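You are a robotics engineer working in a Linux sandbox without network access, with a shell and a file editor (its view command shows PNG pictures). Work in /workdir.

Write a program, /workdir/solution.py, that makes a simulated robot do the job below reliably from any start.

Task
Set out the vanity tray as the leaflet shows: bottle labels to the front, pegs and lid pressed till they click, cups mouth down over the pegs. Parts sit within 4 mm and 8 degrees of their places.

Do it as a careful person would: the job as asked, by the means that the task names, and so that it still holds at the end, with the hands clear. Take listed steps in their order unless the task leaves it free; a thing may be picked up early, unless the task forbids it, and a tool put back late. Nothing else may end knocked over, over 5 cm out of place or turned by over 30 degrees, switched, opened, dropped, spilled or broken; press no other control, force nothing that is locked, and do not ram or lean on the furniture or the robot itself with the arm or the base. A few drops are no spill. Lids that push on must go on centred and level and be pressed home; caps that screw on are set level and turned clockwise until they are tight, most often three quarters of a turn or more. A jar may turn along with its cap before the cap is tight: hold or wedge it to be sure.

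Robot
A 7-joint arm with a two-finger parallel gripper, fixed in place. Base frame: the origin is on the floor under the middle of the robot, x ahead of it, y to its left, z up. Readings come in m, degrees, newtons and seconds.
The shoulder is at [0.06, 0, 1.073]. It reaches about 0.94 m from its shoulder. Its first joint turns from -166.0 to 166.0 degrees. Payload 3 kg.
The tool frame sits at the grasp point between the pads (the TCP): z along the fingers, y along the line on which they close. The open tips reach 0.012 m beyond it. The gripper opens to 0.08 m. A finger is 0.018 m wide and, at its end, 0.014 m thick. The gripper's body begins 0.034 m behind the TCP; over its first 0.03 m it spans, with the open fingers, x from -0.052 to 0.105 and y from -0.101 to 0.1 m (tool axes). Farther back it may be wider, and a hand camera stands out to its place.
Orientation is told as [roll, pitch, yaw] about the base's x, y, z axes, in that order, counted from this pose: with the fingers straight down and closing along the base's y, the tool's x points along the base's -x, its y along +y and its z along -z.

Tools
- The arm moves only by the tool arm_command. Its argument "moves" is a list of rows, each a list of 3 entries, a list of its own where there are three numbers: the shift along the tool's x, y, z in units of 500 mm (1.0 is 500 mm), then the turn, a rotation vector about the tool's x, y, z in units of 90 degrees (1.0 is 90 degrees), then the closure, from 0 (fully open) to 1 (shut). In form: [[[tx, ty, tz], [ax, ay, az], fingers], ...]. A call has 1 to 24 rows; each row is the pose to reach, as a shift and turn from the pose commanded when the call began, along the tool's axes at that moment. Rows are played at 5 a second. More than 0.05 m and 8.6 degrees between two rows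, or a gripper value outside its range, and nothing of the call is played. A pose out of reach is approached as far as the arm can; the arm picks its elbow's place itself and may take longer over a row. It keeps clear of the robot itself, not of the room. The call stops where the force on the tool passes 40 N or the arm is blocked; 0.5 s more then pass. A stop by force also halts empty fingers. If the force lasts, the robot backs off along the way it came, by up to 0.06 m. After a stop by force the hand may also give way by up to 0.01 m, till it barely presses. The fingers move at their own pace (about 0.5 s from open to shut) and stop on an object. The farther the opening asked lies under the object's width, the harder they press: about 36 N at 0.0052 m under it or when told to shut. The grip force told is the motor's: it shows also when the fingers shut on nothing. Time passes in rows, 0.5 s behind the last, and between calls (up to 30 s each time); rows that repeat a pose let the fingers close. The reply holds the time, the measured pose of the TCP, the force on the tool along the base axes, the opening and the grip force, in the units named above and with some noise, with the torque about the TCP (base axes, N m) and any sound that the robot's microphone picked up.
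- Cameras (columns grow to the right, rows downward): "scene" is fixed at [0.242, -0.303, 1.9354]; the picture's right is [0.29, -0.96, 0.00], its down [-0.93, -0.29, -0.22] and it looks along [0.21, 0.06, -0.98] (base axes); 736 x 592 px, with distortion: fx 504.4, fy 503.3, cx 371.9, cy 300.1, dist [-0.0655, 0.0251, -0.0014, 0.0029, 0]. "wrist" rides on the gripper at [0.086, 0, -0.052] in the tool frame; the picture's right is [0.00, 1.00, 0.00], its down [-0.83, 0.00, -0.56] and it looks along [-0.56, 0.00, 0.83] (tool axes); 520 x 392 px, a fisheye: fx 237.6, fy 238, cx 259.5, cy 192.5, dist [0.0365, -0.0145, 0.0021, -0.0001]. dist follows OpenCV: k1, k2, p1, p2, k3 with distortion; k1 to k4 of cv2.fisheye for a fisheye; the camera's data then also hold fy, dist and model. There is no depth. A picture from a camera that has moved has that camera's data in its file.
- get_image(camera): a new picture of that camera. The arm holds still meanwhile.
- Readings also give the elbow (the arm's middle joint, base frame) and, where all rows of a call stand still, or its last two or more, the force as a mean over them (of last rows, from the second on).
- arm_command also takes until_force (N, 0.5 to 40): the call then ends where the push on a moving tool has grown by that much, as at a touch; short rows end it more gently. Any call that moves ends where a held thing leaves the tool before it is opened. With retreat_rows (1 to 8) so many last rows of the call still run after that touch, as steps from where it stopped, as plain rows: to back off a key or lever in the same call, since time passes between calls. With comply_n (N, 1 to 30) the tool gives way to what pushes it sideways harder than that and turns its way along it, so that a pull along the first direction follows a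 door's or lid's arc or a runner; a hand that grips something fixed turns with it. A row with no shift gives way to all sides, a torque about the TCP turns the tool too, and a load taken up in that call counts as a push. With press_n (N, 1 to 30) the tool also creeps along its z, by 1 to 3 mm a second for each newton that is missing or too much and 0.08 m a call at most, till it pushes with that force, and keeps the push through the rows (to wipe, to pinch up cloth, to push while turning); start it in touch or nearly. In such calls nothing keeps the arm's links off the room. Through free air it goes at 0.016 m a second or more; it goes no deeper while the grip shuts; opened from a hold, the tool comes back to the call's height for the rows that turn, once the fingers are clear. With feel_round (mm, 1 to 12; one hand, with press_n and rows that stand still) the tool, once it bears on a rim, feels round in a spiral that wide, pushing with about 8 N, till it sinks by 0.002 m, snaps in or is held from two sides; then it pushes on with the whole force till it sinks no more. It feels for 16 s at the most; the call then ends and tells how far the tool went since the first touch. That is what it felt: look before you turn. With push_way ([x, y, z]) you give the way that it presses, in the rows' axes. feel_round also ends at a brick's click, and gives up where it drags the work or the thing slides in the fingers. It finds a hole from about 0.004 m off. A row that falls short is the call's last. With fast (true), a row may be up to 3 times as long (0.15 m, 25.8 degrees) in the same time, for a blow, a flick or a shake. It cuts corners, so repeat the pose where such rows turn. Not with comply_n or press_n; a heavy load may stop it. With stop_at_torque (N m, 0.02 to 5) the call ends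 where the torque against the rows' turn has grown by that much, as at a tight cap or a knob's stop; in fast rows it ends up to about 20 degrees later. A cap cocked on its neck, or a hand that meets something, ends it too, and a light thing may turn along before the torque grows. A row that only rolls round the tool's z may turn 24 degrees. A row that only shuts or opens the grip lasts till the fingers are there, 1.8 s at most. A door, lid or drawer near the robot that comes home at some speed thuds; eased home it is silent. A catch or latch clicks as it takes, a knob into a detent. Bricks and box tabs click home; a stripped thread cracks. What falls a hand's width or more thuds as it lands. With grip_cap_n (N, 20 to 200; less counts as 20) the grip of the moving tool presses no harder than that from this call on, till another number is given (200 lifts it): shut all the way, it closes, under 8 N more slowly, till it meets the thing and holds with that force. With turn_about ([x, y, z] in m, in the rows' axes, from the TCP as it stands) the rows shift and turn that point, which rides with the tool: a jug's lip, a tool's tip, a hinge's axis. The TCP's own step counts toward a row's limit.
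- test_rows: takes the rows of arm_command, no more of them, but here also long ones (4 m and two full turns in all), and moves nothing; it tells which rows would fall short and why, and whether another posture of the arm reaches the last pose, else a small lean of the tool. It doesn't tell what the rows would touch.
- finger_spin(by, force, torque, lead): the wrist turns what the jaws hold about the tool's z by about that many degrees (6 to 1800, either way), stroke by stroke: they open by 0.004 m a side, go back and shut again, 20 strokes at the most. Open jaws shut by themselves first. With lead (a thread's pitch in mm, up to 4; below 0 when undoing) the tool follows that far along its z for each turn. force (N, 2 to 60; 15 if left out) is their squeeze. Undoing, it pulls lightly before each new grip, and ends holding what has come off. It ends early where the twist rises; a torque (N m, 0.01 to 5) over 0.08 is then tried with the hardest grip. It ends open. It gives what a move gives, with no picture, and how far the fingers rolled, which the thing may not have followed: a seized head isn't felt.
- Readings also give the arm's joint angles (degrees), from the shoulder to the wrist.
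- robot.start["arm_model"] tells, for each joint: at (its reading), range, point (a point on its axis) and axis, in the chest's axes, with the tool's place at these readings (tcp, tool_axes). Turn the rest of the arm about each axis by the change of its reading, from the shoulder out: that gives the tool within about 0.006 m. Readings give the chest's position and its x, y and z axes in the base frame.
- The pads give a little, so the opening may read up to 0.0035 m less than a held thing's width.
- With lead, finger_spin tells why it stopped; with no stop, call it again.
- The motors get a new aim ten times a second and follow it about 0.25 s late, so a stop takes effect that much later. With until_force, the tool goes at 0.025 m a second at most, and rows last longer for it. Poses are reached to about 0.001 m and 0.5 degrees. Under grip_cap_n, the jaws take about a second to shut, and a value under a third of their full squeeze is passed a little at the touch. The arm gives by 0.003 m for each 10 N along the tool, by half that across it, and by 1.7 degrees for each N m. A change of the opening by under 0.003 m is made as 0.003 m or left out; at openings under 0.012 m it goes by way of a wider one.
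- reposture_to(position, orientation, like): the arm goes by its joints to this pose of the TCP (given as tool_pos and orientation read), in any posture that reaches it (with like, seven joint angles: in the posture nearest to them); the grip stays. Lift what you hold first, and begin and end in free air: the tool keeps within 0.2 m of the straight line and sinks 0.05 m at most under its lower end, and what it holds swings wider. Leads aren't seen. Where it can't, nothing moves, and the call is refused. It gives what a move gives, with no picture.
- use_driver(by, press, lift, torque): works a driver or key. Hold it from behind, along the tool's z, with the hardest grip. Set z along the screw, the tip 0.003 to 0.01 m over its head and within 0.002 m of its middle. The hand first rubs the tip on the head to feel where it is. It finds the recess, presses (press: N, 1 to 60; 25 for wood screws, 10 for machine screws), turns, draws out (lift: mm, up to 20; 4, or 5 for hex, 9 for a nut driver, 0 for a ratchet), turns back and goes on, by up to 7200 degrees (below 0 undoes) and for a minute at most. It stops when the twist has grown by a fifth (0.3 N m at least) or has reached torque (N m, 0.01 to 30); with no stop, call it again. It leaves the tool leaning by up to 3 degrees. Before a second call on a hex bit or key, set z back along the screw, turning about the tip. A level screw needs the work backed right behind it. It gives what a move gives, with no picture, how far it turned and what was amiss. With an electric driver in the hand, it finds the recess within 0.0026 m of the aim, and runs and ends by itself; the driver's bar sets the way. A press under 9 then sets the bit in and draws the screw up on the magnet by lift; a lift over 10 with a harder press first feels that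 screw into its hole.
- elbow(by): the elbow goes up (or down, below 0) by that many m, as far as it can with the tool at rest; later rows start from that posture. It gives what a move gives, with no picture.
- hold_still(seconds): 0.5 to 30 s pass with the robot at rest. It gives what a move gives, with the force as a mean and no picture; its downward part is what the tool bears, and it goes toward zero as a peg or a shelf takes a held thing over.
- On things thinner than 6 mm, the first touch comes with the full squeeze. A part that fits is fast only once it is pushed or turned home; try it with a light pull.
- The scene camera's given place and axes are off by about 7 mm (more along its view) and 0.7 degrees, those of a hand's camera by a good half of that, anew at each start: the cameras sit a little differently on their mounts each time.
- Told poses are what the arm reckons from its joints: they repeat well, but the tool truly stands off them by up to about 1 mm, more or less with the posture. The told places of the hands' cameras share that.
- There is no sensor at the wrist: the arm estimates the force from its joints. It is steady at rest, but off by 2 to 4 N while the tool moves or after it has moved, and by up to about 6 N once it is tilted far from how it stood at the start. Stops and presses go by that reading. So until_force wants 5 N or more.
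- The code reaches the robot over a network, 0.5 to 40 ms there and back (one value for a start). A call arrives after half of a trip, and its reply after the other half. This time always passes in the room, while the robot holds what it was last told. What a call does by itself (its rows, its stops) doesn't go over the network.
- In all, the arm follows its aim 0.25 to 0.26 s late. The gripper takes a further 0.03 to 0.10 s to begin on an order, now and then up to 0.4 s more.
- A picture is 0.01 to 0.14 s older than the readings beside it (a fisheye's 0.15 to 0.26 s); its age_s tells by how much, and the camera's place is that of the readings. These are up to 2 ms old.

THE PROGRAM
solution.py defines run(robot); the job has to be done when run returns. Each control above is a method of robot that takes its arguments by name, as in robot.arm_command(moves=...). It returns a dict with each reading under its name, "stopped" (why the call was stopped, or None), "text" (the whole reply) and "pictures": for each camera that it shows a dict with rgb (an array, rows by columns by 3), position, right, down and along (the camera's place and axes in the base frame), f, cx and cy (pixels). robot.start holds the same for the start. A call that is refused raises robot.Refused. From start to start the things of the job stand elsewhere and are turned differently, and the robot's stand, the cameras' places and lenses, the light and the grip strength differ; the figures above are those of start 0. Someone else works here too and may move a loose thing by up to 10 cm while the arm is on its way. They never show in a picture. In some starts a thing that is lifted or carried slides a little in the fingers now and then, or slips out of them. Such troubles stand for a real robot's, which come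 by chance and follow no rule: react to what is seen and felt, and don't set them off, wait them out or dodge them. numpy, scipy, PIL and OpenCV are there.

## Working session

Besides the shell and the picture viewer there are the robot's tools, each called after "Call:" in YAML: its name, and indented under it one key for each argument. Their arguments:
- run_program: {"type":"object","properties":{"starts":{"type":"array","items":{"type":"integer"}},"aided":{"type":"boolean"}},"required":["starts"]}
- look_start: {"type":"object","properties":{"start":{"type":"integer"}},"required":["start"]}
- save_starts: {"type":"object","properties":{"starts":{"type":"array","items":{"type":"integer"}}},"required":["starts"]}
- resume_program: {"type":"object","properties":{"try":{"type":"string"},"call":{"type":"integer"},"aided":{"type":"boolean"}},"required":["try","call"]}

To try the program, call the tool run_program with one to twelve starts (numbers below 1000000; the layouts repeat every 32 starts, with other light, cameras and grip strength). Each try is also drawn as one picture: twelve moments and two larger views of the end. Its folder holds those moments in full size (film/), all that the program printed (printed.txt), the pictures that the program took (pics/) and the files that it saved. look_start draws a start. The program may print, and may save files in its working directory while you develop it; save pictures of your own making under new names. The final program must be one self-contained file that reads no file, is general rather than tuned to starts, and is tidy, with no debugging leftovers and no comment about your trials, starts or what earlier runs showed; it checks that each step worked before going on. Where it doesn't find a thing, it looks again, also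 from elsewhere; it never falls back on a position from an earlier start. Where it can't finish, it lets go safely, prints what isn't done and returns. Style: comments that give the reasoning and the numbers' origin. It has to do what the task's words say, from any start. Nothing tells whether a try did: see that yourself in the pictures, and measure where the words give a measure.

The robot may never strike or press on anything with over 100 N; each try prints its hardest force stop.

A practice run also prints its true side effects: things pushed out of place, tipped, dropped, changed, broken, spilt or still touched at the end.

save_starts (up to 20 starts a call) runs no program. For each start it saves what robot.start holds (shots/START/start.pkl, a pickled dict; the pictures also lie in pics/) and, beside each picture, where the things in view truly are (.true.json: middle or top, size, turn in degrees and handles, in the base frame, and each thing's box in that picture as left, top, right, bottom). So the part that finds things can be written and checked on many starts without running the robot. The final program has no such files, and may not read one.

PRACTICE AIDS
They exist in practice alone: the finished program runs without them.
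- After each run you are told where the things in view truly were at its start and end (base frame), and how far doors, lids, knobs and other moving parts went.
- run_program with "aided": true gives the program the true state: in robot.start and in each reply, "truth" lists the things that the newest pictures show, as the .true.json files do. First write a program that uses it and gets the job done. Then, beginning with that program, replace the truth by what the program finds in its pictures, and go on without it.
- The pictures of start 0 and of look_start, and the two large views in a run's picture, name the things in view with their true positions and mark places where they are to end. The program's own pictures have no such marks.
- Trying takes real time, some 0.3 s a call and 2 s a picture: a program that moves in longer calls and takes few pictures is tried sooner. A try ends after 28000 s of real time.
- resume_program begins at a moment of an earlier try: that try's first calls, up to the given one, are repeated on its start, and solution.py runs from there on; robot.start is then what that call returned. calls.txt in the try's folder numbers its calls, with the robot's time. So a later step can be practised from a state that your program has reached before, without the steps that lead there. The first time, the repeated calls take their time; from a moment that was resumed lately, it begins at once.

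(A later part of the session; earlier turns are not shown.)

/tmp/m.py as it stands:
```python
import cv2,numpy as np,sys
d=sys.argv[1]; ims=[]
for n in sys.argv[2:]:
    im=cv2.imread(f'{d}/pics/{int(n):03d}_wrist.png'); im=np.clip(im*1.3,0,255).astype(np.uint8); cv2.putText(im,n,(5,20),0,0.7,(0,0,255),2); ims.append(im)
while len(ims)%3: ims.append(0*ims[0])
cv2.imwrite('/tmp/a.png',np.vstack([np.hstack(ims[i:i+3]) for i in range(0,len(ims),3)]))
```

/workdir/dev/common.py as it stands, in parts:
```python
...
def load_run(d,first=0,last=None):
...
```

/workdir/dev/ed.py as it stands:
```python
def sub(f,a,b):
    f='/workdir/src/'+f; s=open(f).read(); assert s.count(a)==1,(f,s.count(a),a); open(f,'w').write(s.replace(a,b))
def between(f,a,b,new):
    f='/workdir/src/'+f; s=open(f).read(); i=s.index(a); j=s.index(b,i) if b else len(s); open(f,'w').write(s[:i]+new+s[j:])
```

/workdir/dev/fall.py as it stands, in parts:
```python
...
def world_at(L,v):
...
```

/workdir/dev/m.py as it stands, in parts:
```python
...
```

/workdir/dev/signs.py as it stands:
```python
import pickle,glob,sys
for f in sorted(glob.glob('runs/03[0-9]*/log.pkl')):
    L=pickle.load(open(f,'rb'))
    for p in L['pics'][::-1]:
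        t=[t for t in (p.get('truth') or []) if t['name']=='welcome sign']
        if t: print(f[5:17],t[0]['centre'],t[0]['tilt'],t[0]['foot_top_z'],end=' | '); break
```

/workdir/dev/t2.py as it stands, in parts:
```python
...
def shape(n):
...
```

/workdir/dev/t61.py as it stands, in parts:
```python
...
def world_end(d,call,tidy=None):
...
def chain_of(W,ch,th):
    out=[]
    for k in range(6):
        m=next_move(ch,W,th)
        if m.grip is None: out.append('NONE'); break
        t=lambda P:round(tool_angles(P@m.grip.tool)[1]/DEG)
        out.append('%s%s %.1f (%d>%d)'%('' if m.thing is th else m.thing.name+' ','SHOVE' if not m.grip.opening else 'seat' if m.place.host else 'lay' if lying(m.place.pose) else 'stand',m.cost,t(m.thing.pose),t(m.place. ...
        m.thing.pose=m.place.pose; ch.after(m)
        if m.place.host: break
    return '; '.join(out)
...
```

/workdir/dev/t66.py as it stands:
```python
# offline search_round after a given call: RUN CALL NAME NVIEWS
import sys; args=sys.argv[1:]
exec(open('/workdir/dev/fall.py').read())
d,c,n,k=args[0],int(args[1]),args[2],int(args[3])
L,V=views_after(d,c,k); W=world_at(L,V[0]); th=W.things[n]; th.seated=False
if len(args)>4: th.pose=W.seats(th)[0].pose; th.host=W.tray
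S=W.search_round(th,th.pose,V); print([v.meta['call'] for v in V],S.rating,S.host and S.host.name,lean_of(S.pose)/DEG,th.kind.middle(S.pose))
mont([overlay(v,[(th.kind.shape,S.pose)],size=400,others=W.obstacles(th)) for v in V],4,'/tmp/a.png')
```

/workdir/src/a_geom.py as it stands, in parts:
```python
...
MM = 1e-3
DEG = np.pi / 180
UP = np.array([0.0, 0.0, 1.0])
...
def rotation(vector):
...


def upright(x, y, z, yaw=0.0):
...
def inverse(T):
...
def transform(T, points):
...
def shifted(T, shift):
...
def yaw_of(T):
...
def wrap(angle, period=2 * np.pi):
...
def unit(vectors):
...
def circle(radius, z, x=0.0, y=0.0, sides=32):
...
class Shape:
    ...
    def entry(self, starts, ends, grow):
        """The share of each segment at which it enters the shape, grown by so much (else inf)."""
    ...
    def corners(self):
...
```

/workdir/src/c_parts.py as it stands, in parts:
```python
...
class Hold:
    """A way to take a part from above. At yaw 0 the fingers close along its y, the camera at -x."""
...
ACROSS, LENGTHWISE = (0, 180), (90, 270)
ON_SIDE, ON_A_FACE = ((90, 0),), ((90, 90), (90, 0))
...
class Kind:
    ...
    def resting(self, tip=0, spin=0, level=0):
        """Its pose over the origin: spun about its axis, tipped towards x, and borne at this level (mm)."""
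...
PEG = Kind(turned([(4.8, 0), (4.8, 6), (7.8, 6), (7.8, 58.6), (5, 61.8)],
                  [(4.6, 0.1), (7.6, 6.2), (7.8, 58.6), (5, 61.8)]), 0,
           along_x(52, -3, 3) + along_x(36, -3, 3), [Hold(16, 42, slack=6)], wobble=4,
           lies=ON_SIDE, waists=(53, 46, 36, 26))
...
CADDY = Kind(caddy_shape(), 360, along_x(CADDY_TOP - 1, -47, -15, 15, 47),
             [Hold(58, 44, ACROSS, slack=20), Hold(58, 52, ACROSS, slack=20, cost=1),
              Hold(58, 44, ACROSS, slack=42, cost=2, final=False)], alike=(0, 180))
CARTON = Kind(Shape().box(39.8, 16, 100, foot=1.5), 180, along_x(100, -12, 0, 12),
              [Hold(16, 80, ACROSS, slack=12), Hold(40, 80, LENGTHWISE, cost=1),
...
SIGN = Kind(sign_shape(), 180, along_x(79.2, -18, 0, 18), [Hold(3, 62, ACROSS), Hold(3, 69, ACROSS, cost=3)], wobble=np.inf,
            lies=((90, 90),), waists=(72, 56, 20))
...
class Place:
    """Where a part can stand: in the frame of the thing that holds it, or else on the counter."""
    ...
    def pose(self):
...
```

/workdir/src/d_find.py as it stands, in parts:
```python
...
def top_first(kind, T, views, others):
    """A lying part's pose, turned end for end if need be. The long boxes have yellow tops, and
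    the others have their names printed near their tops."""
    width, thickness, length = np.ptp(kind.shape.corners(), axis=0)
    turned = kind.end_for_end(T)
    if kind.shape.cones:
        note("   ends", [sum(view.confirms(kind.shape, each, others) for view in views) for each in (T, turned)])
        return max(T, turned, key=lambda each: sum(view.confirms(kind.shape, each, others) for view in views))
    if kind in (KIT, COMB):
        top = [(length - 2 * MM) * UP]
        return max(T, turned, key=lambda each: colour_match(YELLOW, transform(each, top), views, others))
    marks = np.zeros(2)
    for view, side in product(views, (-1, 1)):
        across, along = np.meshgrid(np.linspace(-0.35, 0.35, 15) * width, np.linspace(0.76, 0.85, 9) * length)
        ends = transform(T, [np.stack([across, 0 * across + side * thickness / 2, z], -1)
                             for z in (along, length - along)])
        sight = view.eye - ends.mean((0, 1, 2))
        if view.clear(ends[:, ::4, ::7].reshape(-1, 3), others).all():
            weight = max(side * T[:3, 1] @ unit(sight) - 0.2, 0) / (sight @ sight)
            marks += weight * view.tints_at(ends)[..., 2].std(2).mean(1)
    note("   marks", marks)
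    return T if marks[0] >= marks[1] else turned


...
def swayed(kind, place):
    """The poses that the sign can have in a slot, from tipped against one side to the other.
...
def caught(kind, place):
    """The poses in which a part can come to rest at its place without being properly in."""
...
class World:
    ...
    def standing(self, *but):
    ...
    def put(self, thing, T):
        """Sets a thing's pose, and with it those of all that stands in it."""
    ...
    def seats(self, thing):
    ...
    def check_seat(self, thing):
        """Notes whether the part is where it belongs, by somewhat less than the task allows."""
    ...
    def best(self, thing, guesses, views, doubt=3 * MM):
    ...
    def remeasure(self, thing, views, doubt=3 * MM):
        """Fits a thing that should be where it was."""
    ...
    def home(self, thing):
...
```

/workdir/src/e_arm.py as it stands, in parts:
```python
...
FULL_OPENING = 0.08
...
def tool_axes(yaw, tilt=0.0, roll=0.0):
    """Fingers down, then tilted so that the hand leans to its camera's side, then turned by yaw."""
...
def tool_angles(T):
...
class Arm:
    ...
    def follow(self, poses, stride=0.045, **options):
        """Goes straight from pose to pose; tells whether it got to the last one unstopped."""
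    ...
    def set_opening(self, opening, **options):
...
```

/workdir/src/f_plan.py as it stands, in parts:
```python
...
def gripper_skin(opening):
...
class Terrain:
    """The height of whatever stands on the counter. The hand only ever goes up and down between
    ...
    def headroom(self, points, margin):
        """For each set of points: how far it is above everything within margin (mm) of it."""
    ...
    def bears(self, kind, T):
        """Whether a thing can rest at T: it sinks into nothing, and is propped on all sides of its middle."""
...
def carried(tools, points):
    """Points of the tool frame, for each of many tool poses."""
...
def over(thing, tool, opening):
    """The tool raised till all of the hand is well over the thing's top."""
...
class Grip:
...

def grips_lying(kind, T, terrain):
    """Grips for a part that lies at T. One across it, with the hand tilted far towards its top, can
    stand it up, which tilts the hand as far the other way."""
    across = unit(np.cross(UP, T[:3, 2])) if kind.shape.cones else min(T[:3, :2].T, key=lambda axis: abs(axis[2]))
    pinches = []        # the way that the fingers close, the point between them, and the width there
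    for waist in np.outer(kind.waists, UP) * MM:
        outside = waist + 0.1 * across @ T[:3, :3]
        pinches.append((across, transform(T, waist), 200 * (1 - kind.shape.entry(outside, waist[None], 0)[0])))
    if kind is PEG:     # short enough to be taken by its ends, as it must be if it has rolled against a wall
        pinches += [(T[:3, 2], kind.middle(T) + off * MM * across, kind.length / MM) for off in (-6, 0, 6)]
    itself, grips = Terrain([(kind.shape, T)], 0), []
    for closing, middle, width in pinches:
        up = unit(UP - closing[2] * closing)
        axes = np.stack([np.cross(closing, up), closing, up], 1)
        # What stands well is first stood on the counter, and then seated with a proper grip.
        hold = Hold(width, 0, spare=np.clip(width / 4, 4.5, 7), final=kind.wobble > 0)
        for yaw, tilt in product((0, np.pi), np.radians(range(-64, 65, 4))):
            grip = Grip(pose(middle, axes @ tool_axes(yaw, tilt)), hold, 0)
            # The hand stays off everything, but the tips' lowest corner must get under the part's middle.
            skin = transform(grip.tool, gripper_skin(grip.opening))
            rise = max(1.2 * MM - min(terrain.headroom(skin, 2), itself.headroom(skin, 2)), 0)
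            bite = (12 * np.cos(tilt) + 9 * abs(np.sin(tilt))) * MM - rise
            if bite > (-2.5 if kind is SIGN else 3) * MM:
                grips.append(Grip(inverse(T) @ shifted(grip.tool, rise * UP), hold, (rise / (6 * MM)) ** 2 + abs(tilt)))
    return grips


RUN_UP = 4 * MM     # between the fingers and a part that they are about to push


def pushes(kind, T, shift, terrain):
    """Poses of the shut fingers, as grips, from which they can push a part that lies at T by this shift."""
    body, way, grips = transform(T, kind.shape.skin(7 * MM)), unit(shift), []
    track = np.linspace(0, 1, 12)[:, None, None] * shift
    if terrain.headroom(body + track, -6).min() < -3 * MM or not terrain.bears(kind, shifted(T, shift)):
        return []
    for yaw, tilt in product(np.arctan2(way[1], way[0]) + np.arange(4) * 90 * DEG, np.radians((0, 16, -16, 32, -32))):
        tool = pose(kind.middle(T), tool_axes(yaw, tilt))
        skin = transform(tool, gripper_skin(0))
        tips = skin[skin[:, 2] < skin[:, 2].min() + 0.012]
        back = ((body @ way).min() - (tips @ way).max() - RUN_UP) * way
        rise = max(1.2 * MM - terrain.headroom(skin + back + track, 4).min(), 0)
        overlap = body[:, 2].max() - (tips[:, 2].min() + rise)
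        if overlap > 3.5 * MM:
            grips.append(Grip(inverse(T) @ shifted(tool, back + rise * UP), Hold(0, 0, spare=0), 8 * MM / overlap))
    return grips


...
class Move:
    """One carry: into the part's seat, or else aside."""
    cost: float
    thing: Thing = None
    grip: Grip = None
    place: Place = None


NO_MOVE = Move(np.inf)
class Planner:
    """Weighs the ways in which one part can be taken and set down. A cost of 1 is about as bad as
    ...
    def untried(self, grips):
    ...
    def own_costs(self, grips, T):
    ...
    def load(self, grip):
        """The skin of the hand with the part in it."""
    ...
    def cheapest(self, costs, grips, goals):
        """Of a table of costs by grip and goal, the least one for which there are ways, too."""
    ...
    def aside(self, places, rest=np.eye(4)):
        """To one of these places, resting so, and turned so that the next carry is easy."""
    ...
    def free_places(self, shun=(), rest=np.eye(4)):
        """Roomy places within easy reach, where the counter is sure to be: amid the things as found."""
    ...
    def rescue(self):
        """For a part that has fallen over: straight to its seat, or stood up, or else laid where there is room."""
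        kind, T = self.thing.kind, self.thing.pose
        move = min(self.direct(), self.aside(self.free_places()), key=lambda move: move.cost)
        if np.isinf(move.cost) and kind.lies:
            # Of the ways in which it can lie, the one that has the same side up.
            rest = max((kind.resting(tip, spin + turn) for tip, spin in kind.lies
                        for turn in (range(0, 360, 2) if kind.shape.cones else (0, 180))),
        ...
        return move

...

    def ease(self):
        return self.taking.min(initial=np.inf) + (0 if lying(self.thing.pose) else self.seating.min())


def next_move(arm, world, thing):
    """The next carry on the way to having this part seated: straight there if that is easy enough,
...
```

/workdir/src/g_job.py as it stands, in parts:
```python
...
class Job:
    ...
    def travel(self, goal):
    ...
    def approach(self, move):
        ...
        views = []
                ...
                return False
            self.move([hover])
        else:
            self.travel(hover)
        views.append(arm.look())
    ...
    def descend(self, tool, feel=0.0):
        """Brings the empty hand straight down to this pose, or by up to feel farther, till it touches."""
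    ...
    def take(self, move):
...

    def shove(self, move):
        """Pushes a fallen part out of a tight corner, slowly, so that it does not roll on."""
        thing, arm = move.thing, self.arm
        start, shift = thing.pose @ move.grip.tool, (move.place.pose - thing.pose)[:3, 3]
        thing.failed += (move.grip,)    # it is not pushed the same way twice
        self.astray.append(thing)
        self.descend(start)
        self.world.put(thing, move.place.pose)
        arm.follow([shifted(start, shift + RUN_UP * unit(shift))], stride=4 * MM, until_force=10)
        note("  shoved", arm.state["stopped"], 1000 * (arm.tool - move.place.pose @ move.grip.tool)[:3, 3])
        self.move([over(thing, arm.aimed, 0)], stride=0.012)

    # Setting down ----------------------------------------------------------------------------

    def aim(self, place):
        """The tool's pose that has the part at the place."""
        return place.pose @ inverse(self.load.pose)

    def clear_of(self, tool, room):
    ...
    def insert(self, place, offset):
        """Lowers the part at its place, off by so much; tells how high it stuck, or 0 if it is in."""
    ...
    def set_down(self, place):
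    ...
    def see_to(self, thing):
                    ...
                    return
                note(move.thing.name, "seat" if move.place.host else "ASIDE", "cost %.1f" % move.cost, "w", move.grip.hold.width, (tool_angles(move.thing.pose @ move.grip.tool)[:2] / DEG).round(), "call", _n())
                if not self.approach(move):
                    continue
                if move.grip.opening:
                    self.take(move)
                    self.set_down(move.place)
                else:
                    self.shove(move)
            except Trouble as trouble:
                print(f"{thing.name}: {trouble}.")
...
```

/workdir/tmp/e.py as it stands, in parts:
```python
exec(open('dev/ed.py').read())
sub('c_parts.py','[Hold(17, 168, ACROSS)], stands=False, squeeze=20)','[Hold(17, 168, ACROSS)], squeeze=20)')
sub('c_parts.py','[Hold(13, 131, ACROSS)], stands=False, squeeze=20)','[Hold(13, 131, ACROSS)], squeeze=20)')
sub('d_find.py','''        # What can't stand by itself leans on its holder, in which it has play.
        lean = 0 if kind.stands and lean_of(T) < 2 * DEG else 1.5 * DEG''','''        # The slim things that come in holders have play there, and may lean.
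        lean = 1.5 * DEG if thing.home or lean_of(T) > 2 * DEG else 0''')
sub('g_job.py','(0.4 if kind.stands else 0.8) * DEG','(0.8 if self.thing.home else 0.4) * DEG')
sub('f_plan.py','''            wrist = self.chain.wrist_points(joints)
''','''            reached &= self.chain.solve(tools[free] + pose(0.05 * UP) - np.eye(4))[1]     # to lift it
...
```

```bash
cd /workdir && cat > dev/t68.py <<'EOF'
# sign: hover and after views, offline
import sys; args=sys.argv[1:]
exec(open('/workdir/dev/fall.py').read())
note=lambda *a:None
for d in args:
    L=pickle.load(open(d+'/log.pkl','rb')); P=L['pics']
    idx=[i for i,m in enumerate(P) if m['holding']=='sign']
    if not idx: continue
    firsts=[i for i in idx if i-1 not in idx]; lasts=[i for i in idx if i+1 not in idx]
    out=[]
    for i in firsts[:1]:
        _,V=load_run(d,i-2,i+1); W=world_at(L,V[2]); th=W.things['sign']; th.host=W.things['rack']; th.seated=False
        th.pose=W.home(th).pose
        T,r=W.remeasure(th,V[:2]); rel=inverse(W.home(th).pose)@T
        out.append('hover %.2f tip %.1f foot %s'%(r,Rotation.from_matrix(rel[:3,:3]).as_rotvec()[0]/DEG,(1000*rel[:3,3]).round(1)))
    for i in lasts:
        _,V=load_run(d,i+1,i+2); W=world_at(L,V[0]); th=W.things['sign']; th.host=W.tray; place=W.seats(th)[0]
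        t0=time.time(); T,r=W.remeasure(th,V,1.5*MM); A,s=W.best(th,caught(SIGN,place),V,1.5*MM); rel=inverse(place.pose)@T
        th.pose=T; W.check_seat(th)
        out.append('after %.2f rival %.2f tip %.1f foot %s %s %.1fs'%(r,s,Rotation.from_matrix(rel[:3,:3]).as_rotvec()[0]/DEG,(1000*rel[:3,3]).round(1),th.seated,time.time()-t0))
    print(d[5:],' | '.join(out))
EOF
python3 dev/t68.py runs/034_* runs/030_* runs/028_* ; python3 dev/signs.py 2>&1 | tail -5
```

```text
034_start64 hover 0.56 tip 1.7 foot [-0.1  0.2  0.3] | after 0.82 rival 0.19 tip -0.3 foot [-0.1  0.8  0.2] True 0.7s
034_start65 hover 0.84 tip -0.1 foot [ 0.1 -0.1  0.2] | after 0.69 rival 0.20 tip -3.1 foot [-0.   0.1  0. ] True 0.7s
034_start66 hover 0.68 tip 1.8 foot [-0.   0.2  0.2] | after 0.51 rival 0.28 tip -9.1 foot [ 0.2 -0.5 -0.2] False 0.7s
034_start67 hover 0.65 tip 1.8 foot [-0.   0.4  0.3] | after 0.85 rival 0.14 tip -2.5 foot [ 0.1  0.6 -0.2] True 0.8s
034_start73 hover 0.73 tip 1.7 foot [ 0.  -0.1  0. ] | after 0.60 rival 0.21 tip -2.4 foot [ 2.   1.8 -0.6] True 0.7s | after 0.66 rival 0.25 tip -3.1 foot [0.  0.3 0.1] True 0.7s
034_start74 hover 0.81 tip -0.2 foot [ 0.1 -0.   0.1] | after 0.71 rival 0.20 tip -2.6 foot [0.  1.2 0.8] True 0.7s
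034_start75 hover 0.77 tip -0.3 foot [-0.  -0.3  0. ] | after 0.70 rival 0.30 tip -2.1 foot [ 0.7  1.3 -0.5] True 0.7s
034_start78 hover 0.67 tip 0.1 foot [-0.1  0.2  0.2] | after 0.85 rival 0.19 tip -2.3 foot [ 0.   1.2 -0.3] True 0.7s
034_start79 hover 0.80 tip 1.9 foot [0.  0.6 0. ] | after 0.82 rival 0.26 tip -3.4 foot [0.1 0.1 0.1] True 0.7s
034_start80 hover 0.50 tip 0.9 foot [0. 0. 0.] | after 0.68 rival 0.21 tip -3.0 foot [0.1 0.1 0.2] True 0.7s
034_start81 hover 0.92 tip 0.0 foot [0.1 0.2 0.1] | after 0.61 rival 0.20 tip -2.2 foot [ 0.6  1.4 -0.4] True 0.6s
034_start83 hover 0.85 tip -0.0 foot [0.1 0.1 0.2] | after 0.84 rival 0.20 tip -2.7 foot [ 0.1  0.4 -0. ] True 0.7s
030_start19 hover 0.76 tip 1.9 foot [ 0.   0.8 -0. ] | after 0.73 rival 0.18 tip -2.3 foot [ 1.1  1.5 -0.5] True 0.7s
030_start20 hover 0.75 tip 1.7 foot [-0.1  0.2  0.1] | after 0.71 rival 0.32 tip -3.1 foot [0.1 0.2 0.1] True 0.7s
030_start21 hover 0.80 tip 1.9 foot [-0.   0.5  0.1] | after 0.66 rival 0.27 tip -3.3 foot [0.1 0.6 0.1] True 0.7s
028_start10 hover 0.84 tip -0.0 foot [ 0.1 -0.5  0.1] | after 0.28 rival 0.47 tip 2.8 foot [ 0.  -0.5 -0. ] True 0.7s
028_start11 hover 0.54 tip 3.2 foot [0.  0.9 0.1] | after 0.31 rival 0.24 tip 2.2 foot [0.  0.4 0. ] True 0.7s
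030_start19/ [0.634, 0.218, 0.79] 3 [0.75, 0.83] | 030_start20/ [0.705, 0.147, 0.79] 2 [0.75, 0.83] | 030_start21/ [0.67, 0.182, 0.79] 3 [0.75, 0.83] | 031_start4/l [0.569, 0.246, 0.795] 31 [0.76, 0.83] | 031_start5/l [0.32, 0.466, 0.741] 90 [0.74, 0.743] | 032_start6/l [0.671, 0.04, 0.79] 3 [0.75, 0.83] | 032_start8/l [0.599, 0.112, 0.79] 3 [0.75, 0.83] | 033_start12/ [0.74, 0.183, 0.79] 3 [0.75, 0.83] | 033_start13/ [0.56, 0.159, 0.799] 39 [0.75, 0.848] | 034_start64/ [0.501, -0.394, 0.79] 0 [0.75, 0.83] | 034_start65/ [0.634, 0.218, 0.79] 2 [0.75, 0.83] | 034_start66/ [0.743, 0.044, 0.789] 11 [0.75, 0.829] | 034_start67/ [0.452, -0.345, 0.79] 2 [0.75, 0.83] | 034_start73/ [0.598, 0.183, 0.79] 2 [0.75, 0.83] | 034_start74/ [0.598, 0.253, 0.79] 2 [0.75, 0.83] | 034_start75/ [0.634, 0.077, 0.79] 2 [0.75, 0.83] | 034_start78/ [0.705, 0.076, 0.79] 2 [0.75, 0.83] | 034_start79/ [0.563, 0.147, 0.79] 3 [0.75, 0.83] | 034_start80/ [0.669, 0.183, 0.79] 2 [0.75, 0.83] | 034_start81/ [0.452, -0.444, 0.79] 2 [0.75, 0.83] | 034_start83/ [0.634, 0.217, 0.79] 2 [0.75, 0.83] | 
```

```bash
cd /workdir && cat dev/t14.py | head -40; cat > /tmp/t.py <<'EOF'
import sys; sys.argv=sys.argv[:1]
exec(open('/workdir/dev/t61.py').read().split("if __name__")[0])
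for d in sorted(glob.glob('/workdir/runs/034_*')):
    d=os.path.basename(d); out=[]
    for k in (0,-1):
        W,ch=world_end(d,9999); th=W.things['sign']
        for t in W.things.values():
            if t.seat: t.pose=W.seats(t)[0].pose; t.seated=True
        th.pose=swayed(SIGN,W.seats(th)[0])[k]; th.seated=False; th.host=W.tray
        m=next_move(ch,W,th); out.append((round(m.cost,1),m.grip and m.grip.hold.tips, m.grip and (tool_angles(th.pose@m.grip.tool)/DEG).round()))
    print(d,out)
EOF
python3 /tmp/t.py
```

```text
exec(open('/workdir/dev/common.py').read())
class FakeArm:
    def __init__(s,ch): s.chain=ch; s.go(pose((0.55,0,1.05),tool_axes(0)))
    def go(s,T): s.tool=T; s.joints=s.chain.solve(T[None])[0][0]
    def after(s,m): s.go(over(m.thing,m.place.pose@m.grip.tool,m.grip.opening))
def world_of(n):
    poses,counter,start=pickle.load(open(f'tmp/world{n}.pkl','rb'))
    W=World(); W.counter=counter; ch=Chain(start)
    tr=truth_of(pickle.load(open(SURVEYS[n]+'/log.pkl','rb')))
    for k,T in poses.items():
        th=W.things[k]; th.pose=T
        if th.kind is BOTTLE: th.pose=T@upright(0,0,0,-truth_err(th,tr)[1]*DEG)
    W.extent=Delaunay([t.pose[:2,3] for t in W.things.values()])
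    return W,FakeArm(ch)
def plan_all(W,ch,until=None):
    out=[]
    for th in W.things.values():
        if not th.seat: continue
        if th.name==until: break
        for k in range(5):
            m=next_move(ch,W,th)
            if m.grip is None: out.append('%s NONE'%th.name); th.pose=W.seats(th)[0].pose; break
            if m.place.host is None:
                out.append('[%s: %s aside %.1f t%.0f]'%(th.name,m.thing.name,m.cost,tool_angles(m.grip.tool)[1]/DEG)); m.thing.pose=m.place.pose; ch.after(m); continue
            if m.cost>6.6 or k: out.append('%s %.1f t%.0f'%(th.name,m.cost,tool_angles(m.grip.tool)[1]/DEG))
            th.pose=m.place.pose; ch.after(m); break
        th.seated=True
    return out
if __name__=='__main__' and len(sys.argv)>1:
  for n in map(int,sys.argv[1:]):
    t0=time.time(); W,ch=world_of(n); out=plan_all(W,ch)
    print(n,'%.0fs'%(time.time()-t0),'r=%.2f'%ch.chain.polar(W.tray.pose[:3,3])[1],'; '.join(out).replace('aside','a'))
034_start64 [(np.float64(3.0), 69, array([-90.,  -0., -10.])), (np.float64(0.0), 62, array([-90.,  -0.,  10.]))]
034_start65 [(np.float64(3.0), 69, array([-45.,  -0., -10.])), (np.float64(0.0), 62, array([-45.,  -0.,  10.]))]
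034_start66 [(np.float64(3.0), 69, array([-45.,  -0., -10.])), (np.float64(0.0), 62, array([-45.,  -0.,  10.]))]
034_start67 [(np.float64(3.0), 69, array([-90.,  -0., -10.])), (np.float64(0.0), 62, array([-90.,  -0.,  10.]))]
034_start73 [(np.float64(3.0), 69, array([-45.,  -0., -10.])), (np.float64(0.0), 62, array([-45.,  -0.,  10.]))]
034_start74 [(np.float64(3.0), 69, array([-45.,  -0., -10.])), (np.float64(0.0), 62, array([-45.,  -0.,  10.]))]
034_start75 [(np.float64(3.0), 69, array([-45.,  -0., -10.])), (np.float64(0.0), 62, array([-45.,  -0.,  10.]))]
034_start78 [(np.float64(3.0), 69, array([-45.,  -0., -10.])), (np.float64(0.0), 62, array([-45.,  -0.,  10.]))]
034_start79 [(np.float64(3.0), 69, array([-45.,  -0., -10.])), (np.float64(0.0), 62, array([-45.,  -0.,  10.]))]
034_start80 [(np.float64(3.0), 69, array([-45.,  -0., -10.])), (np.float64(0.0), 62, array([-45.,  -0.,  10.]))]
034_start81 [(np.float64(3.0), 69, array([-90.,  -0., -10.])), (np.float64(0.0), 62, array([-90.,  -0.,  10.]))]
034_start83 [(np.float64(3.0), 69, array([-45.,  -0., -10.])), (np.float64(0.0), 62, array([-45.,  -0.,  10.]))]
```

```bash
cd /workdir && grep -n -B2 -A22 "slipped" runs/034_start80/notes.txt | sed -n 1,90p | cut -c1-190
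```

```text
214-  closed w20.0 f30.8 s0.65 r0.66 [-0.1 -0.1  0.2]
215-   STOPPED stopped in row 5: the held thing left the tool; the commanded pose is  call 489
216:TROUBLE the body lotion slipped out of the fingers 489
217-   relocate body lotion there 0.00
218-   search body lotion 0.00 1 0.23
219-   search body lotion 0.03 1 0.69
220-   search body lotion 0.06 4 0.17
221-   search body lotion 0.09 16 0.48
222-   search free 0.65
223-   relocate body lotion 0.69 [-6.4 12.8 14. ] 90
224-   relocate body lotion there 0.02
225-   search body lotion 0.00 1 0.21
226-   search body lotion 0.03 1 0.70
227-   search body lotion 0.06 4 0.18
228-   search body lotion 0.09 16 0.53
229-   search free 0.63
230-   relocate body lotion 0.70 [-6.3 12.8 14. ] 90
231-   ends [np.float32(275.89062), np.float32(209.54147)]
232-   TRUTH body lotion [0.633, 0.516, 0.754] tilt 90 yaw 10.0 [0.734, 0.774] err [ 0.9 -0.6 -0.8] lean 90
233-TROUBLE no way body lotion
234-sign seat cost 0.0 w 3 [45.  0.] call 506
235-  latest 0.01
236-  holder 0.87 [ 0.7  0.8 -0.7]
237-  hover 0.02 [ 1.   0.6 -0.6] 0.1
238-   relocate rack there 0.94
```

```bash
cd /workdir && python3 dev/t61.py 034_start80 500 "body lotion"; cat dev/t65.py; python3 dev/m.py runs/034_start80 492 495 498 501 2>&1 | tail -2; grep -n get_image runs/034_start80/calls.txt | awk -F: '$1>485 && $1<510' | cut -c1-80
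```

```text
body lotion polar [0.67 0.75] axis vs bearing -38 grips 435 feasible 9
 reached 280 margin 83 wrist 222
  [(16, 74, 82, np.float64(4.4)), (8, 82, 81, np.float64(1.3)), (16, 74, 82, np.float64(2.4))]
  -> stand 3.1 (8>8); seat 2.5 (0>0)
import sys; a65=sys.argv[1:]; sys.argv=sys.argv[:1]
exec(open('/workdir/dev/t61.py').read())
W,ch=world_end(a65[0],int(a65[1]),a65[2]); th=W.things[a65[2]]
P=why(W,ch,th); kind,T=th.kind,th.pose
rest = max((kind.resting(tip, spin + turn) for tip, spin in kind.lies for turn in (range(0, 360, 2) if kind.shape.cones else (0, 180))), key=lambda rest: rest[2, :3] @ T[2, :3])
places=P.free_places(rest=rest); print(places, [ch.chain.polar(np.array([*p,0])) for p in places])
spots=P.spots(places,rest)
again = grips_at(kind, spots[0], Terrain([], W.counter)); print(len(again))
onward = P.seating_with(again).min(1); print('seat',np.isfinite(onward).sum())
stood = P.leaving(again, P.spots(places, np.eye(4))).min(1); print('stood',np.isfinite(stood).sum())
onward = np.minimum(onward, stood + kind.wobble + 4)+P.own_costs(again, spots[0]); print(np.isfinite(onward).sum())
second = onward.argsort()[:16]; print(onward[second])
later=(P.costs([again[i] for i in second], spots) + onward[second, None]).min(0); print('later',later.round(1))
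first = np.flatnonzero(np.isfinite(P.taking)); grips=[P.grips[i] for i in first]
if grips:
  lv=P.leaving(grips,spots); print('leaving',lv.min(0).round(1))
  c=P.taking[first,None]+lv+later; print(np.sort(c.ravel())[:20].round(1)); print(P.cheapest(c,grips,spots))
H=W.terrain().height-W.counter
im=cv2.applyColorMap(np.uint8(np.clip(H/0.12,0,1)**.5*255),cv2.COLORMAP_JET)
for p in places: i,j=P.terrain.cells(np.array([*p,0])); cv2.circle(im,(int(j),int(i)),5,(255,255,255),1)
cv2.imwrite('/tmp/a.png',cv2.resize(im[200:750,250:1000][::-1,::-1],None,fx=1.5,fy=1.5))
488:488 744.3 s get_image
495:495 756.8 s get_image
499:499 765.2 s get_image
502:502 776.4 s get_image
506:506 784.9 s get_image
508:508 803.1 s get_image
```

```bash
cd /workdir && python3 dev/t61.py 034_start80 507 "body lotion"; python3 dev/t65.py 034_start80 507 "body lotion" | tail -12; cp /tmp/a.png /tmp/h.png; python3 dev/m.py runs/034_start80 495 499 502 506; python3 - <<'EOF'
import cv2,numpy as np
a=cv2.imread('/tmp/a.png'); h=cv2.imread('/tmp/h.png'); h=cv2.resize(h,None,fx=a.shape[1]/h.shape[1]*0.7,fy=a.shape[1]/h.shape[1]*0.7)
h=np.pad(h,((0,0),(0,a.shape[1]-h.shape[1]),(0,0))); cv2.imwrite('/tmp/a.png',np.vstack([a,h])); print(a.shape,h.shape)
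EOF
```

```text
body lotion polar [0.68 0.75] axis vs bearing 61 grips 36 feasible 0
 reached 1 margin 36 wrist 0
  []
  -> NONE
body lotion polar [0.68 0.75] axis vs bearing 61 grips 36 feasible 0
 reached 1 margin 36 wrist 0
  []
[array([0.295, 0.41 ]), array([0.34 , 0.515]), array([0.505, 0.155]), array([0.565, 0.065])] [(np.float64(1.0505482557083758), np.float64(0.4727462744432788)), (np.float64(1.0729739941778953), np.float64(0.5863710770493373)), (np.float64(0.335573321794878), np.float64(0.47128764040657795)), (np.float64(0.1283986244611831), np.float64(0.5091915553109654))]
152
seat 0
stood 16
16
[ 5.1382  5.6255  5.6285  5.9512  6.3866  6.9552  7.4414  7.4414  7.4972  7.4972  7.6834  8.5045  8.5045  8.6664 10.2525 10.2525]
later [ inf  8.8  9.5  inf  inf  inf  inf 12.8  8.2  5.6  7.5  5.9  9.5 12.8  9.5  inf  inf  inf  inf 11.2 14.5  7.8  inf  inf  9.1  inf  inf  inf  inf  6.4  7.5  7.5  5.6
  5.6  6.4  6.4  6.4  5.9  5.9  6.6  7.1  5.6  7.5  7.5  5.6  5.6  5.6  6.4]
(784, 1560, 3) (801, 1560, 3)
```

View /tmp/a.png

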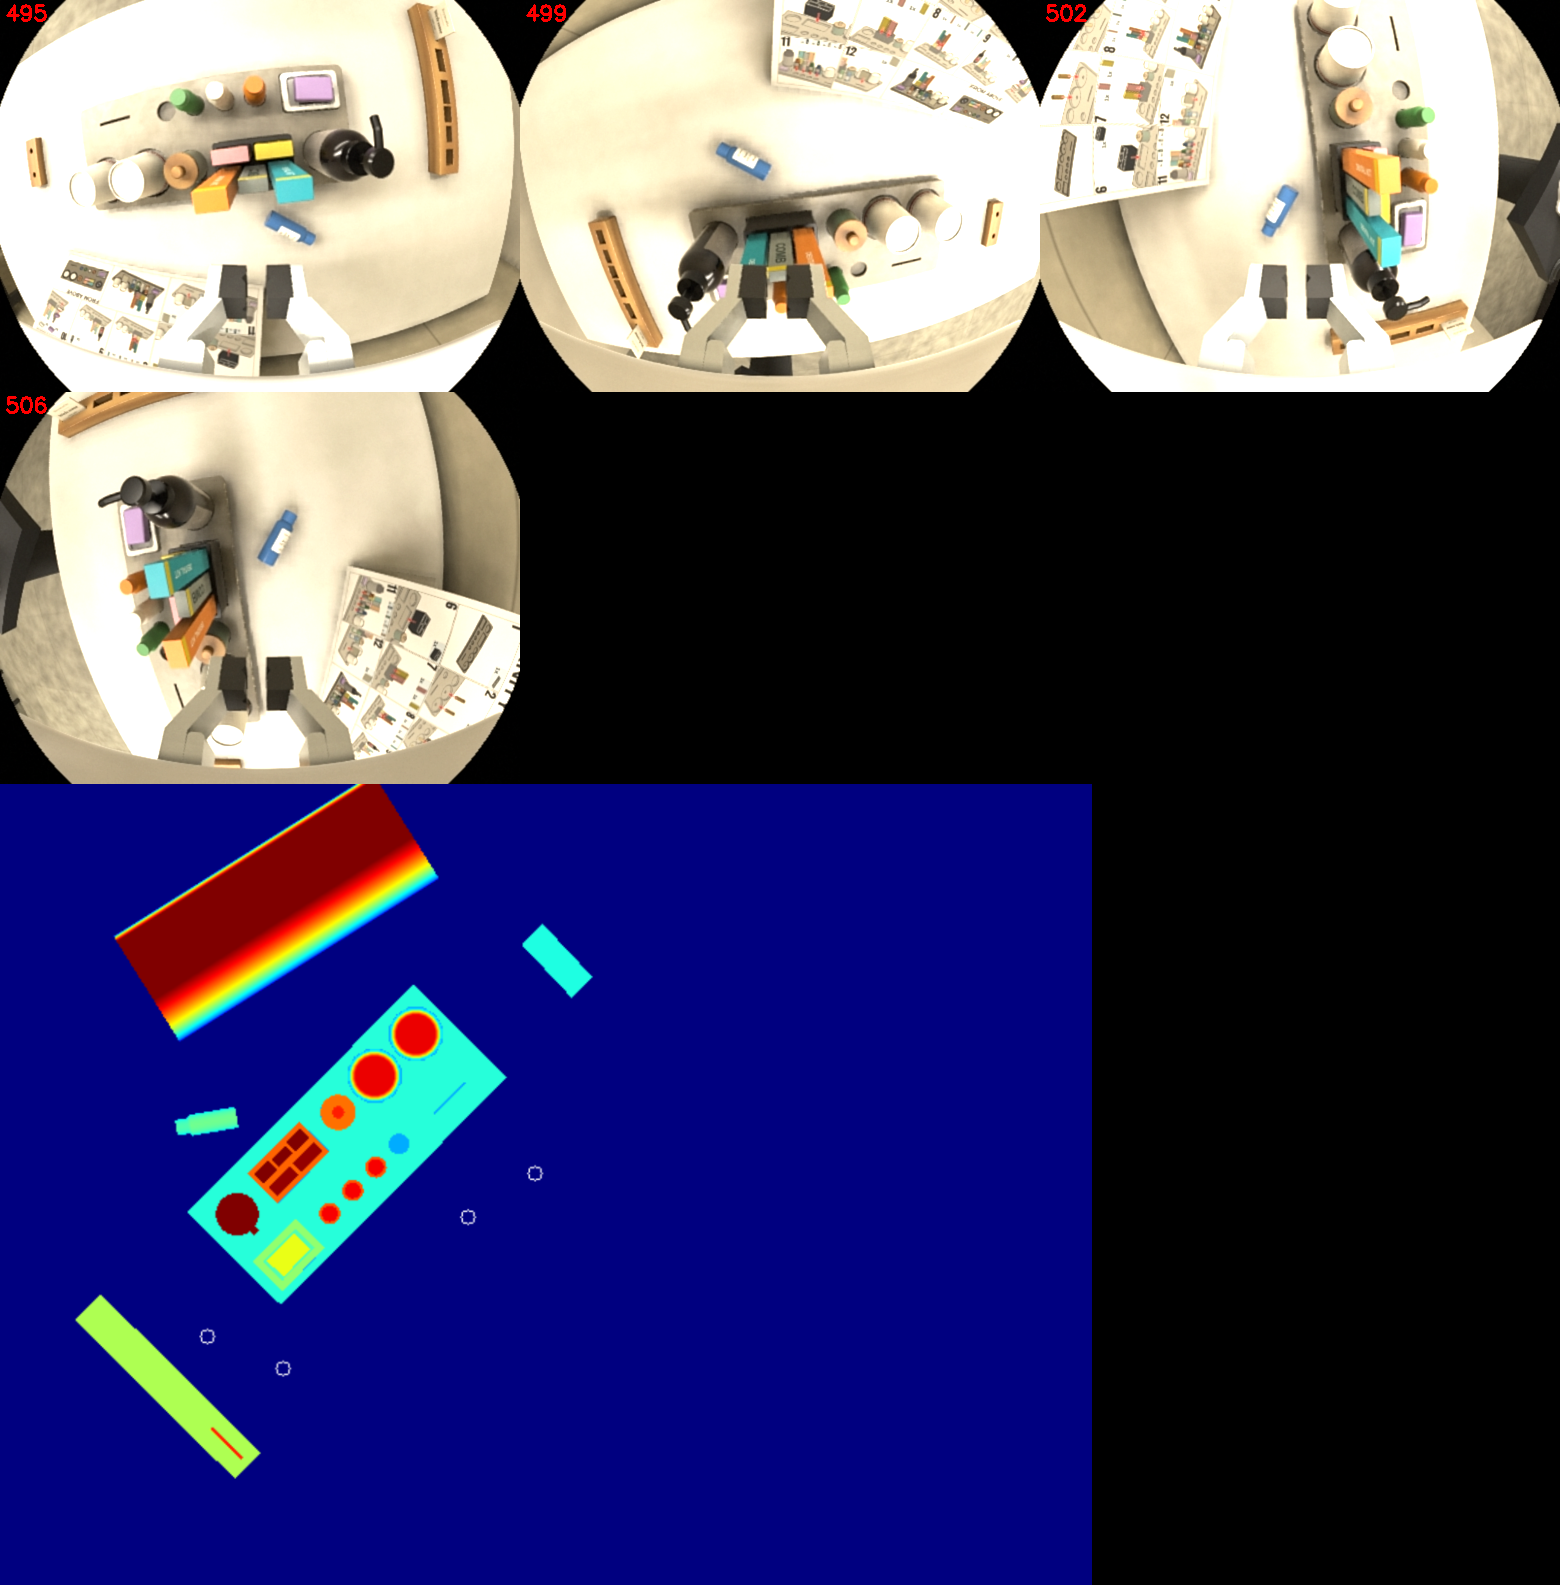

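```bash
cd /workdir && cat > /tmp/e2.py <<'EOF'
exec(open('dev/ed.py').read())
sub('c_parts.py','''              Hold(58, 44, ACROSS, slack=42, cost=2, final=False)], alike=(0, 180))''','''              Hold(58, 44, ACROSS, slack=42, cost=2, final=False)],
             alike=(0, 180), lies=ON_A_FACE, waists=(44, 18))''')
sub('d_find.py','''    if kind.shape.cones:
        note("   ends"''','''    if kind.shape.cones or kind is CADDY:
        note("   ends"''')
between('f_plan.py','def grips_lying(kind, T, terrain):','RUN_UP =','''def pinches_lying(kind, T):
    """Where a part that lies at T can be pinched: the way that the fingers close, the point between
    them, and its width (mm) there."""
    if kind is CADDY:   # so bulky that only its corners fit in the hand
        half = np.ptp(kind.shape.corners(), axis=0) / 2
        return [(T[:3, axis], kind.middle(T) + T[:3, :3] @ (np.insert(corner, axis, 0) * (half - 18 * MM)),
                 2 * half[axis] / MM) for axis in (1, 2) for corner in product((-1, 1), repeat=2) if abs(T[2, axis]) < 0.5]
    across = unit(np.cross(UP, T[:3, 2])) if kind.shape.cones else min(T[:3, :2].T, key=lambda axis: abs(axis[2]))
    pinches = []
    for waist in np.outer(kind.waists, UP) * MM:
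        outside = waist + 0.1 * across @ T[:3, :3]
        pinches.append((across, transform(T, waist), 200 * (1 - kind.shape.entry(outside, waist[None], 0)[0])))
    if kind is PEG:     # short enough to be taken by its ends, as it must be if it has rolled against a wall
        pinches += [(T[:3, 2], kind.middle(T) + off * MM * across, kind.length / MM) for off in (-6, 0, 6)]
    return pinches


def grips_lying(kind, T, terrain, pinches=None, skew=0.0):
    """Grips for a part that lies at T. One across it, with the hand tilted far towards its top, can
    stand it up, which tilts the hand as far the other way. One that is skew to it turns it as it closes."""
    itself, grips = Terrain([(kind.shape, T)], 0), []
    for closing, middle, width in pinches or pinches_lying(kind, T):
        closing = rotation(skew * UP) @ closing
        up = unit(UP - closing[2] * closing)
        axes = np.stack([np.cross(closing, up), closing, up], 1)
        span = (width + 18 * abs(np.sin(skew))) / np.cos(skew)      # between the pads' corners
        spare = min((span - width) / 2 + np.clip(width / 4, 4.5, 7), (FULL_OPENING / MM - width) / 2)
        # What stands well is first stood on the counter, and then seated with a proper grip.
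        hold = Hold(width, 0, spare=spare, final=kind.wobble > 0)
        for yaw, tilt in product((0, np.pi), np.radians(range(-64, 65, 16 if skew else 4))):
            grip = Grip(pose(middle, axes @ tool_axes(yaw, tilt)), hold, 0)
            # The hand stays off everything, but the tips' lowest corner must get under the part's middle.
            skin = transform(grip.tool, gripper_skin(grip.opening))
            rise = max(1.2 * MM - min(terrain.headroom(skin, 2), itself.headroom(skin, 2)), 0)
            bite = (12 * np.cos(tilt) + 9 * abs(np.sin(tilt))) * MM - rise
            if bite > (-2.5 if kind is SIGN else 3) * MM:
                grips.append(Grip(inverse(T) @ shifted(grip.tool, rise * UP), hold, (rise / (6 * MM)) ** 2 + abs(tilt)))
    return grips


''')
between('f_plan.py','def pushes(kind, T, shift, terrain):','    for yaw, tilt in product(np.arctan2','''def pushes(kind, T, shift, terrain):
    """Poses of the shut fingers, as grips, from which they can push a part that lies at T by this shift."""
    body, way, grips = transform(T, kind.shape.skin(7 * MM)), unit(shift), []
    track = np.linspace(0, 1, 12)[:, None, None] * shift
''')
sub('f_plan.py','''    """One carry: into the part's seat, or else aside."""
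    cost: float
    thing: Thing = None
    grip: Grip = None
    place: Place = None
''','''    """One carry, into the part's seat or else aside; or a shove, which does not lift the part."""
    cost: float
    thing: Thing = None
    grip: Grip = None
    place: Place = None
    shove: bool = False
''')
between('f_plan.py','        if np.isinf(move.cost) and kind.lies:','    def ease(self):','''        # Of the ways in which it can lie, first the one that has the same side up.
        rests = sorted((kind.resting(tip, spin + turn) for tip, spin in kind.lies
                        for turn in (range(0, 360, 2) if kind.shape.cones else (0, 180))),
                       key=lambda rest: -rest[2, :3] @ T[2, :3])
        for rest in rests[:4 if kind is CADDY else 1]:      # the caddy gets from its side to its foot by its end
            if np.isinf(move.cost):
                move = self.aside(self.free_places(rest=rest), rest)
        return move

    def shoves(self):
        """The ways to push a fallen part, along it or across, or to turn it: (its new pose, grips, cost)."""
        kind, T, terrain = self.thing.kind, self.thing.pose, self.terrain
        ways = circle(1, 0, sides=4) @ rotation(np.arctan2(T[1, 2], T[0, 2]) * UP).T
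        for way, distance in product(ways, np.array([7, 13, 19, 26, 50, 100, 160]) * MM):
            goal = shifted(T, distance * way)
            if distance < 0.03 or self.world.extent.find_simplex(kind.middle(goal)[:2]) >= 0:
                yield goal, pushes(kind, T, distance * way, terrain), distance / 0.02
        for pinch, skew in product(pinches_lying(kind, T), np.radians([20, -20, 35, -35, 50, -50])):
            pivot = pose(pinch[1])
            if abs(transform(inverse(T), pinch[1])[2] / kind.length - 0.5) < 0.3:   # an end would slip away
                yield (pivot @ upright(0, 0, 0, skew) @ inverse(pivot) @ T,
                       grips_lying(kind, T, terrain, [pinch], skew), 3 * abs(skew))

    def shove(self):
        """For a fallen part that no grip gets at: a shove to where one does."""
        kind, T, terrain, moves = self.thing.kind, self.thing.pose, self.terrain, [NO_MOVE]
        for goal, grips, effort in self.shoves():
            swept = carried(np.array([between(T, goal, share) for share in np.linspace(0, 1, 12)]), kind.shape.skin(7 * MM))
            grips = self.untried(grips)
            if grips and terrain.headroom(swept, -6).min() > -3 * MM and terrain.bears(kind, goal):
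                later = self.costs(grips_lying(kind, goal, terrain), [goal]).min(initial=np.inf)
                end = T if grips[0].opening else goal       # the hand stays put while it turns the part
                costs = self.costs(grips, [T, end]).sum(1) + self.own_costs(grips, T) + later + effort
                cost, grip, _ = self.cheapest(costs[:, None], grips, [end])
                moves.append(Move(cost, self.thing, grip, Place(goal), shove=True))
        return min(moves, key=lambda move: move.cost)

''')
between('g_job.py','    def shove(self, move):','    # Setting down','''    def shove(self, move):
        """Pushes or turns a fallen part out of a tight corner, slowly, so that it does not roll on."""
        thing, arm, grip = move.thing, self.arm, move.grip
        start, shift = thing.pose @ grip.tool, (move.place.pose - thing.pose)[:3, 3]
        thing.failed += (grip,)     # it is not shoved the same way twice
        self.astray.append(thing)
        self.descend(start)
        self.world.put(thing, move.place.pose)
        if grip.opening:
            for opening in [*np.linspace(grip.opening, (grip.hold.width + 2) * MM, 5)[1:], grip.opening]:
                arm.set_opening(opening, grip_cap_n=20)
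                note("  turned", arm.width)
        else:
            arm.follow([shifted(start, shift + RUN_UP * unit(shift))], stride=4 * MM, until_force=10)
            note("  shoved", arm.state["stopped"], 1000 * (arm.tool - move.place.pose @ move.grip.tool)[:3, 3])
        self.move([over(thing, arm.aimed, grip.opening)], stride=0.012)

''')
sub('g_job.py','''                if move.grip.opening:
                    self.take(move)
                    self.set_down(move.place)
                else:
                    self.shove(move)
''','''                if move.shove:
                    self.shove(move)
                else:
                    self.take(move)
                    self.set_down(move.place)
''')
sub('g_job.py','''note(move.thing.name, "seat" if move.place.host else "ASIDE",''','''note(move.thing.name, "seat" if move.place.host else "SHOVE" if move.shove else "ASIDE",''')
sub('g_job.py','''            self.move([hover])
        else:
            self.travel(hover)''','''            if len(world.standing()) < len(world.things):   # what has not been found may be in the way
                self.descend(hover)
            else:
                self.move([hover], stride=0.02)
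        else:
            self.travel(hover)''')
s=open('dev/t61.py').read().replace("'SHOVE' if not m.grip.opening else","('TURN' if m.grip.opening else 'SHOVE') if m.shove else"); open('dev/t61.py','w').write(s)
EOF
python3 /tmp/e2.py && time python3 dev/t61.py 034_start80 507 "body lotion"; grep -n -A16 "caddy slipped" runs/034_start78/notes.txt | cut -c1-150; grep -h "TRUTH caddy" runs/034_start78/notes.txt; ls tmp/world*
```

```text
body lotion polar [0.68 0.75] axis vs bearing 61 grips 36 feasible 0
 reached 1 margin 36 wrist 0
  []
  -> NONE
83:TROUBLE the caddy slipped out of the fingers 185
84-   relocate caddy there 0.01
85-   search caddy 0.00 1 0.18
86-   search caddy 0.03 0 0.00
87-   search caddy 0.06 2 0.06
88-   search caddy 0.09 0 0.00
89-   search free 0.15
90-   relocate caddy 0.18 [-31.8  47.9  -0. ] 0
91-   relocate caddy there 0.00
92-   search caddy 0.00 1 0.17
93-   search caddy 0.03 0 0.00
94-   search caddy 0.06 2 0.04
95-   search caddy 0.09 0 0.00
96-   search free 0.11
97-   relocate caddy 0.17 [-32.1  47.8  -0.4] 0
98-   search caddy 0.00 1 0.17
99-   search caddy 0.03 0 0.00
   TRUTH caddy [0.374, 0.429, 0.769] tilt 90 yaw 41.0 [0.74, 0.798] err None lean 0
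   TRUTH caddy [0.375, 0.445, 0.769] tilt 90 yaw 37.0 [0.74, 0.798] err None lean 0
tmp/world0.pkl
tmp/world1.pkl
tmp/world10.pkl
tmp/world11.pkl
tmp/world2.pkl
tmp/world3.pkl
tmp/world4.pkl
tmp/world5.pkl
tmp/world6.pkl
tmp/world7.pkl
tmp/world8.pkl
tmp/world9.pkl
real	0m7.891s
user	0m11.638s
sys	0m0.371s
```

```bash
cd /workdir && cat > /tmp/t.py <<'EOF'
import sys; sys.argv=sys.argv[:1]
exec(open('/workdir/dev/t61.py').read().split("if __name__")[0])
W,ch=world_end('034_start80',507,'body lotion'); th=W.things['body lotion']; P=Planner(ch,W,th); T=th.pose; kind=th.kind
for goal,grips,effort in P.shoves():
    swept = carried(np.array([between(T, goal, share) for share in np.linspace(0, 1, 12)]), kind.shape.skin(7 * MM))
    later = P.costs(grips_lying(kind, goal, P.terrain), [goal]).min(initial=np.inf)
    c=P.costs(grips,[T,goal])
    print((1000*(kind.middle(goal)-kind.middle(T))).round(), round(wrap(yaw_of(goal@inverse(T)))/DEG), len(grips), P.terrain.headroom(swept,-6).min().round(4), P.terrain.bears(kind,goal), round(later,1), c.min(0,initial=np.inf), P.own_costs(grips,T).min(initial=np.inf))
EOF
python3 /tmp/t.py; grep -n "get_image" runs/034_start78/calls.txt | awk -F: '$1>183 && $1<205'; python3 dev/t66.py runs/034_start78 186 caddy 4
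```

```text
[-1.  7.  0.] 0 1 -0.0 True inf [inf inf] 0.42319501438532026
[-2. 13.  0.] 0 1 -0.0 True inf [inf inf] 0.42319501438532026
[-3. 19.  0.] 0 1 -0.0 True inf [inf inf] 0.42319501438532026
[-4. 26.  0.] 0 1 -0.0 True inf [inf inf] 0.42319501438532026
[-9. 49.  0.] 0 1 -0.0 True inf [inf inf] 0.42319501438532026
[-7. -1.  0.] 0 10 -0.0 True inf [inf inf] 0.2985145746085658
[-13.  -2.   0.] 0 10 -0.0 True inf [inf inf] 0.2985145746085658
[-19.  -3.   0.] 0 9 -0.0 True inf [inf inf] 0.2985145746085658
[-26.  -4.   0.] 0 6 -0.0 True inf [inf inf] 0.2985145746085658
[-49.  -9.   0.] 0 1 -0.0149 False inf [inf inf] 0.2985145746085658
[-98. -17.   0.] 0 0 -0.1293 False inf [inf inf] inf
[-158.  -28.    0.] 0 0 -0.1999 False inf [inf inf] inf
[ 1. -7.  0.] 0 12 -0.0 True inf [inf inf] 0.2985145746085658
[  2. -13.   0.] 0 12 -0.0 True inf [   inf 3.5966] 0.2985145746085658
[  3. -19.   0.] 0 10 -0.0 True inf [inf inf] 0.2985145746085658
[  4. -26.   0.] 0 10 -0.0 True inf [inf inf] 0.2985145746085658
[  9. -49.   0.] 0 7 -0.0 True inf [inf inf] 0.2985145746085658
[ 17. -98.   0.] 0 2 -0.0206 False inf [inf inf] 0.2985145746085658
[  28. -158.    0.] 0 1 -0.0701 False inf [inf inf] 0.5889073464599988
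[7. 1. 0.] 0 1 -0.0 True inf [inf inf] inf
[13.  2.  0.] 0 1 -0.0 True inf [inf inf] inf
[19.  3.  0.] 0 1 -0.0 True inf [inf inf] inf
[26.  4.  0.] 0 1 -0.0 True inf [inf inf] inf
[49.  9.  0.] 0 0 -0.0 True inf [inf inf] inf
[4. 1. 0.] 20 0 -0.0 True inf [inf inf] inf
[-4.  0.  0.] -20 4 -0.0 True inf [inf inf] 0.3203612597344853
[7. 3. 0.] 35 0 -0.0 True inf [inf inf] inf
[-7.  1.  0.] -35 5 -0.0 True inf [inf inf] 0.0
[8. 6. 0.] 50 0 -0.0 True inf [inf inf] inf
[-10.   3.   0.] -50 3 -0.0 True inf [inf inf] 0.0
[-3. -1.  0.] 20 0 -0.0 True inf [inf inf] inf
[ 3. -0.  0.] -20 4 -0.0 True inf [inf inf] 0.3203612597344853
[-4. -2.  0.] 35 0 -0.0 True inf [inf inf] inf
[ 5. -1.  0.] -35 4 -0.0 True inf [inf inf] 0.0
[-5. -4.  0.] 50 0 -0.0 True inf [inf inf] inf
[ 6. -2.  0.] -50 3 -0.0 True inf [inf inf] 0.0
184:184 317.6 s get_image
189:189 323.8 s get_image
192:192 330.8 s get_image
194:194 340.7 s get_image
197:197 347.7 s get_image
201:201 366.0 s get_image
203:203 368.4 s get_image
   relocate caddy there 0.00
   search caddy 0.00 1 0.17
   search caddy 0.03 2 0.72
   search caddy 0.06 6 0.17
   search caddy 0.09 24 0.24
   search free 0.67
[189, 192, 194, 197] 0.7219623637199402 None 90.0 [0.3733 0.4286 0.7683]
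```

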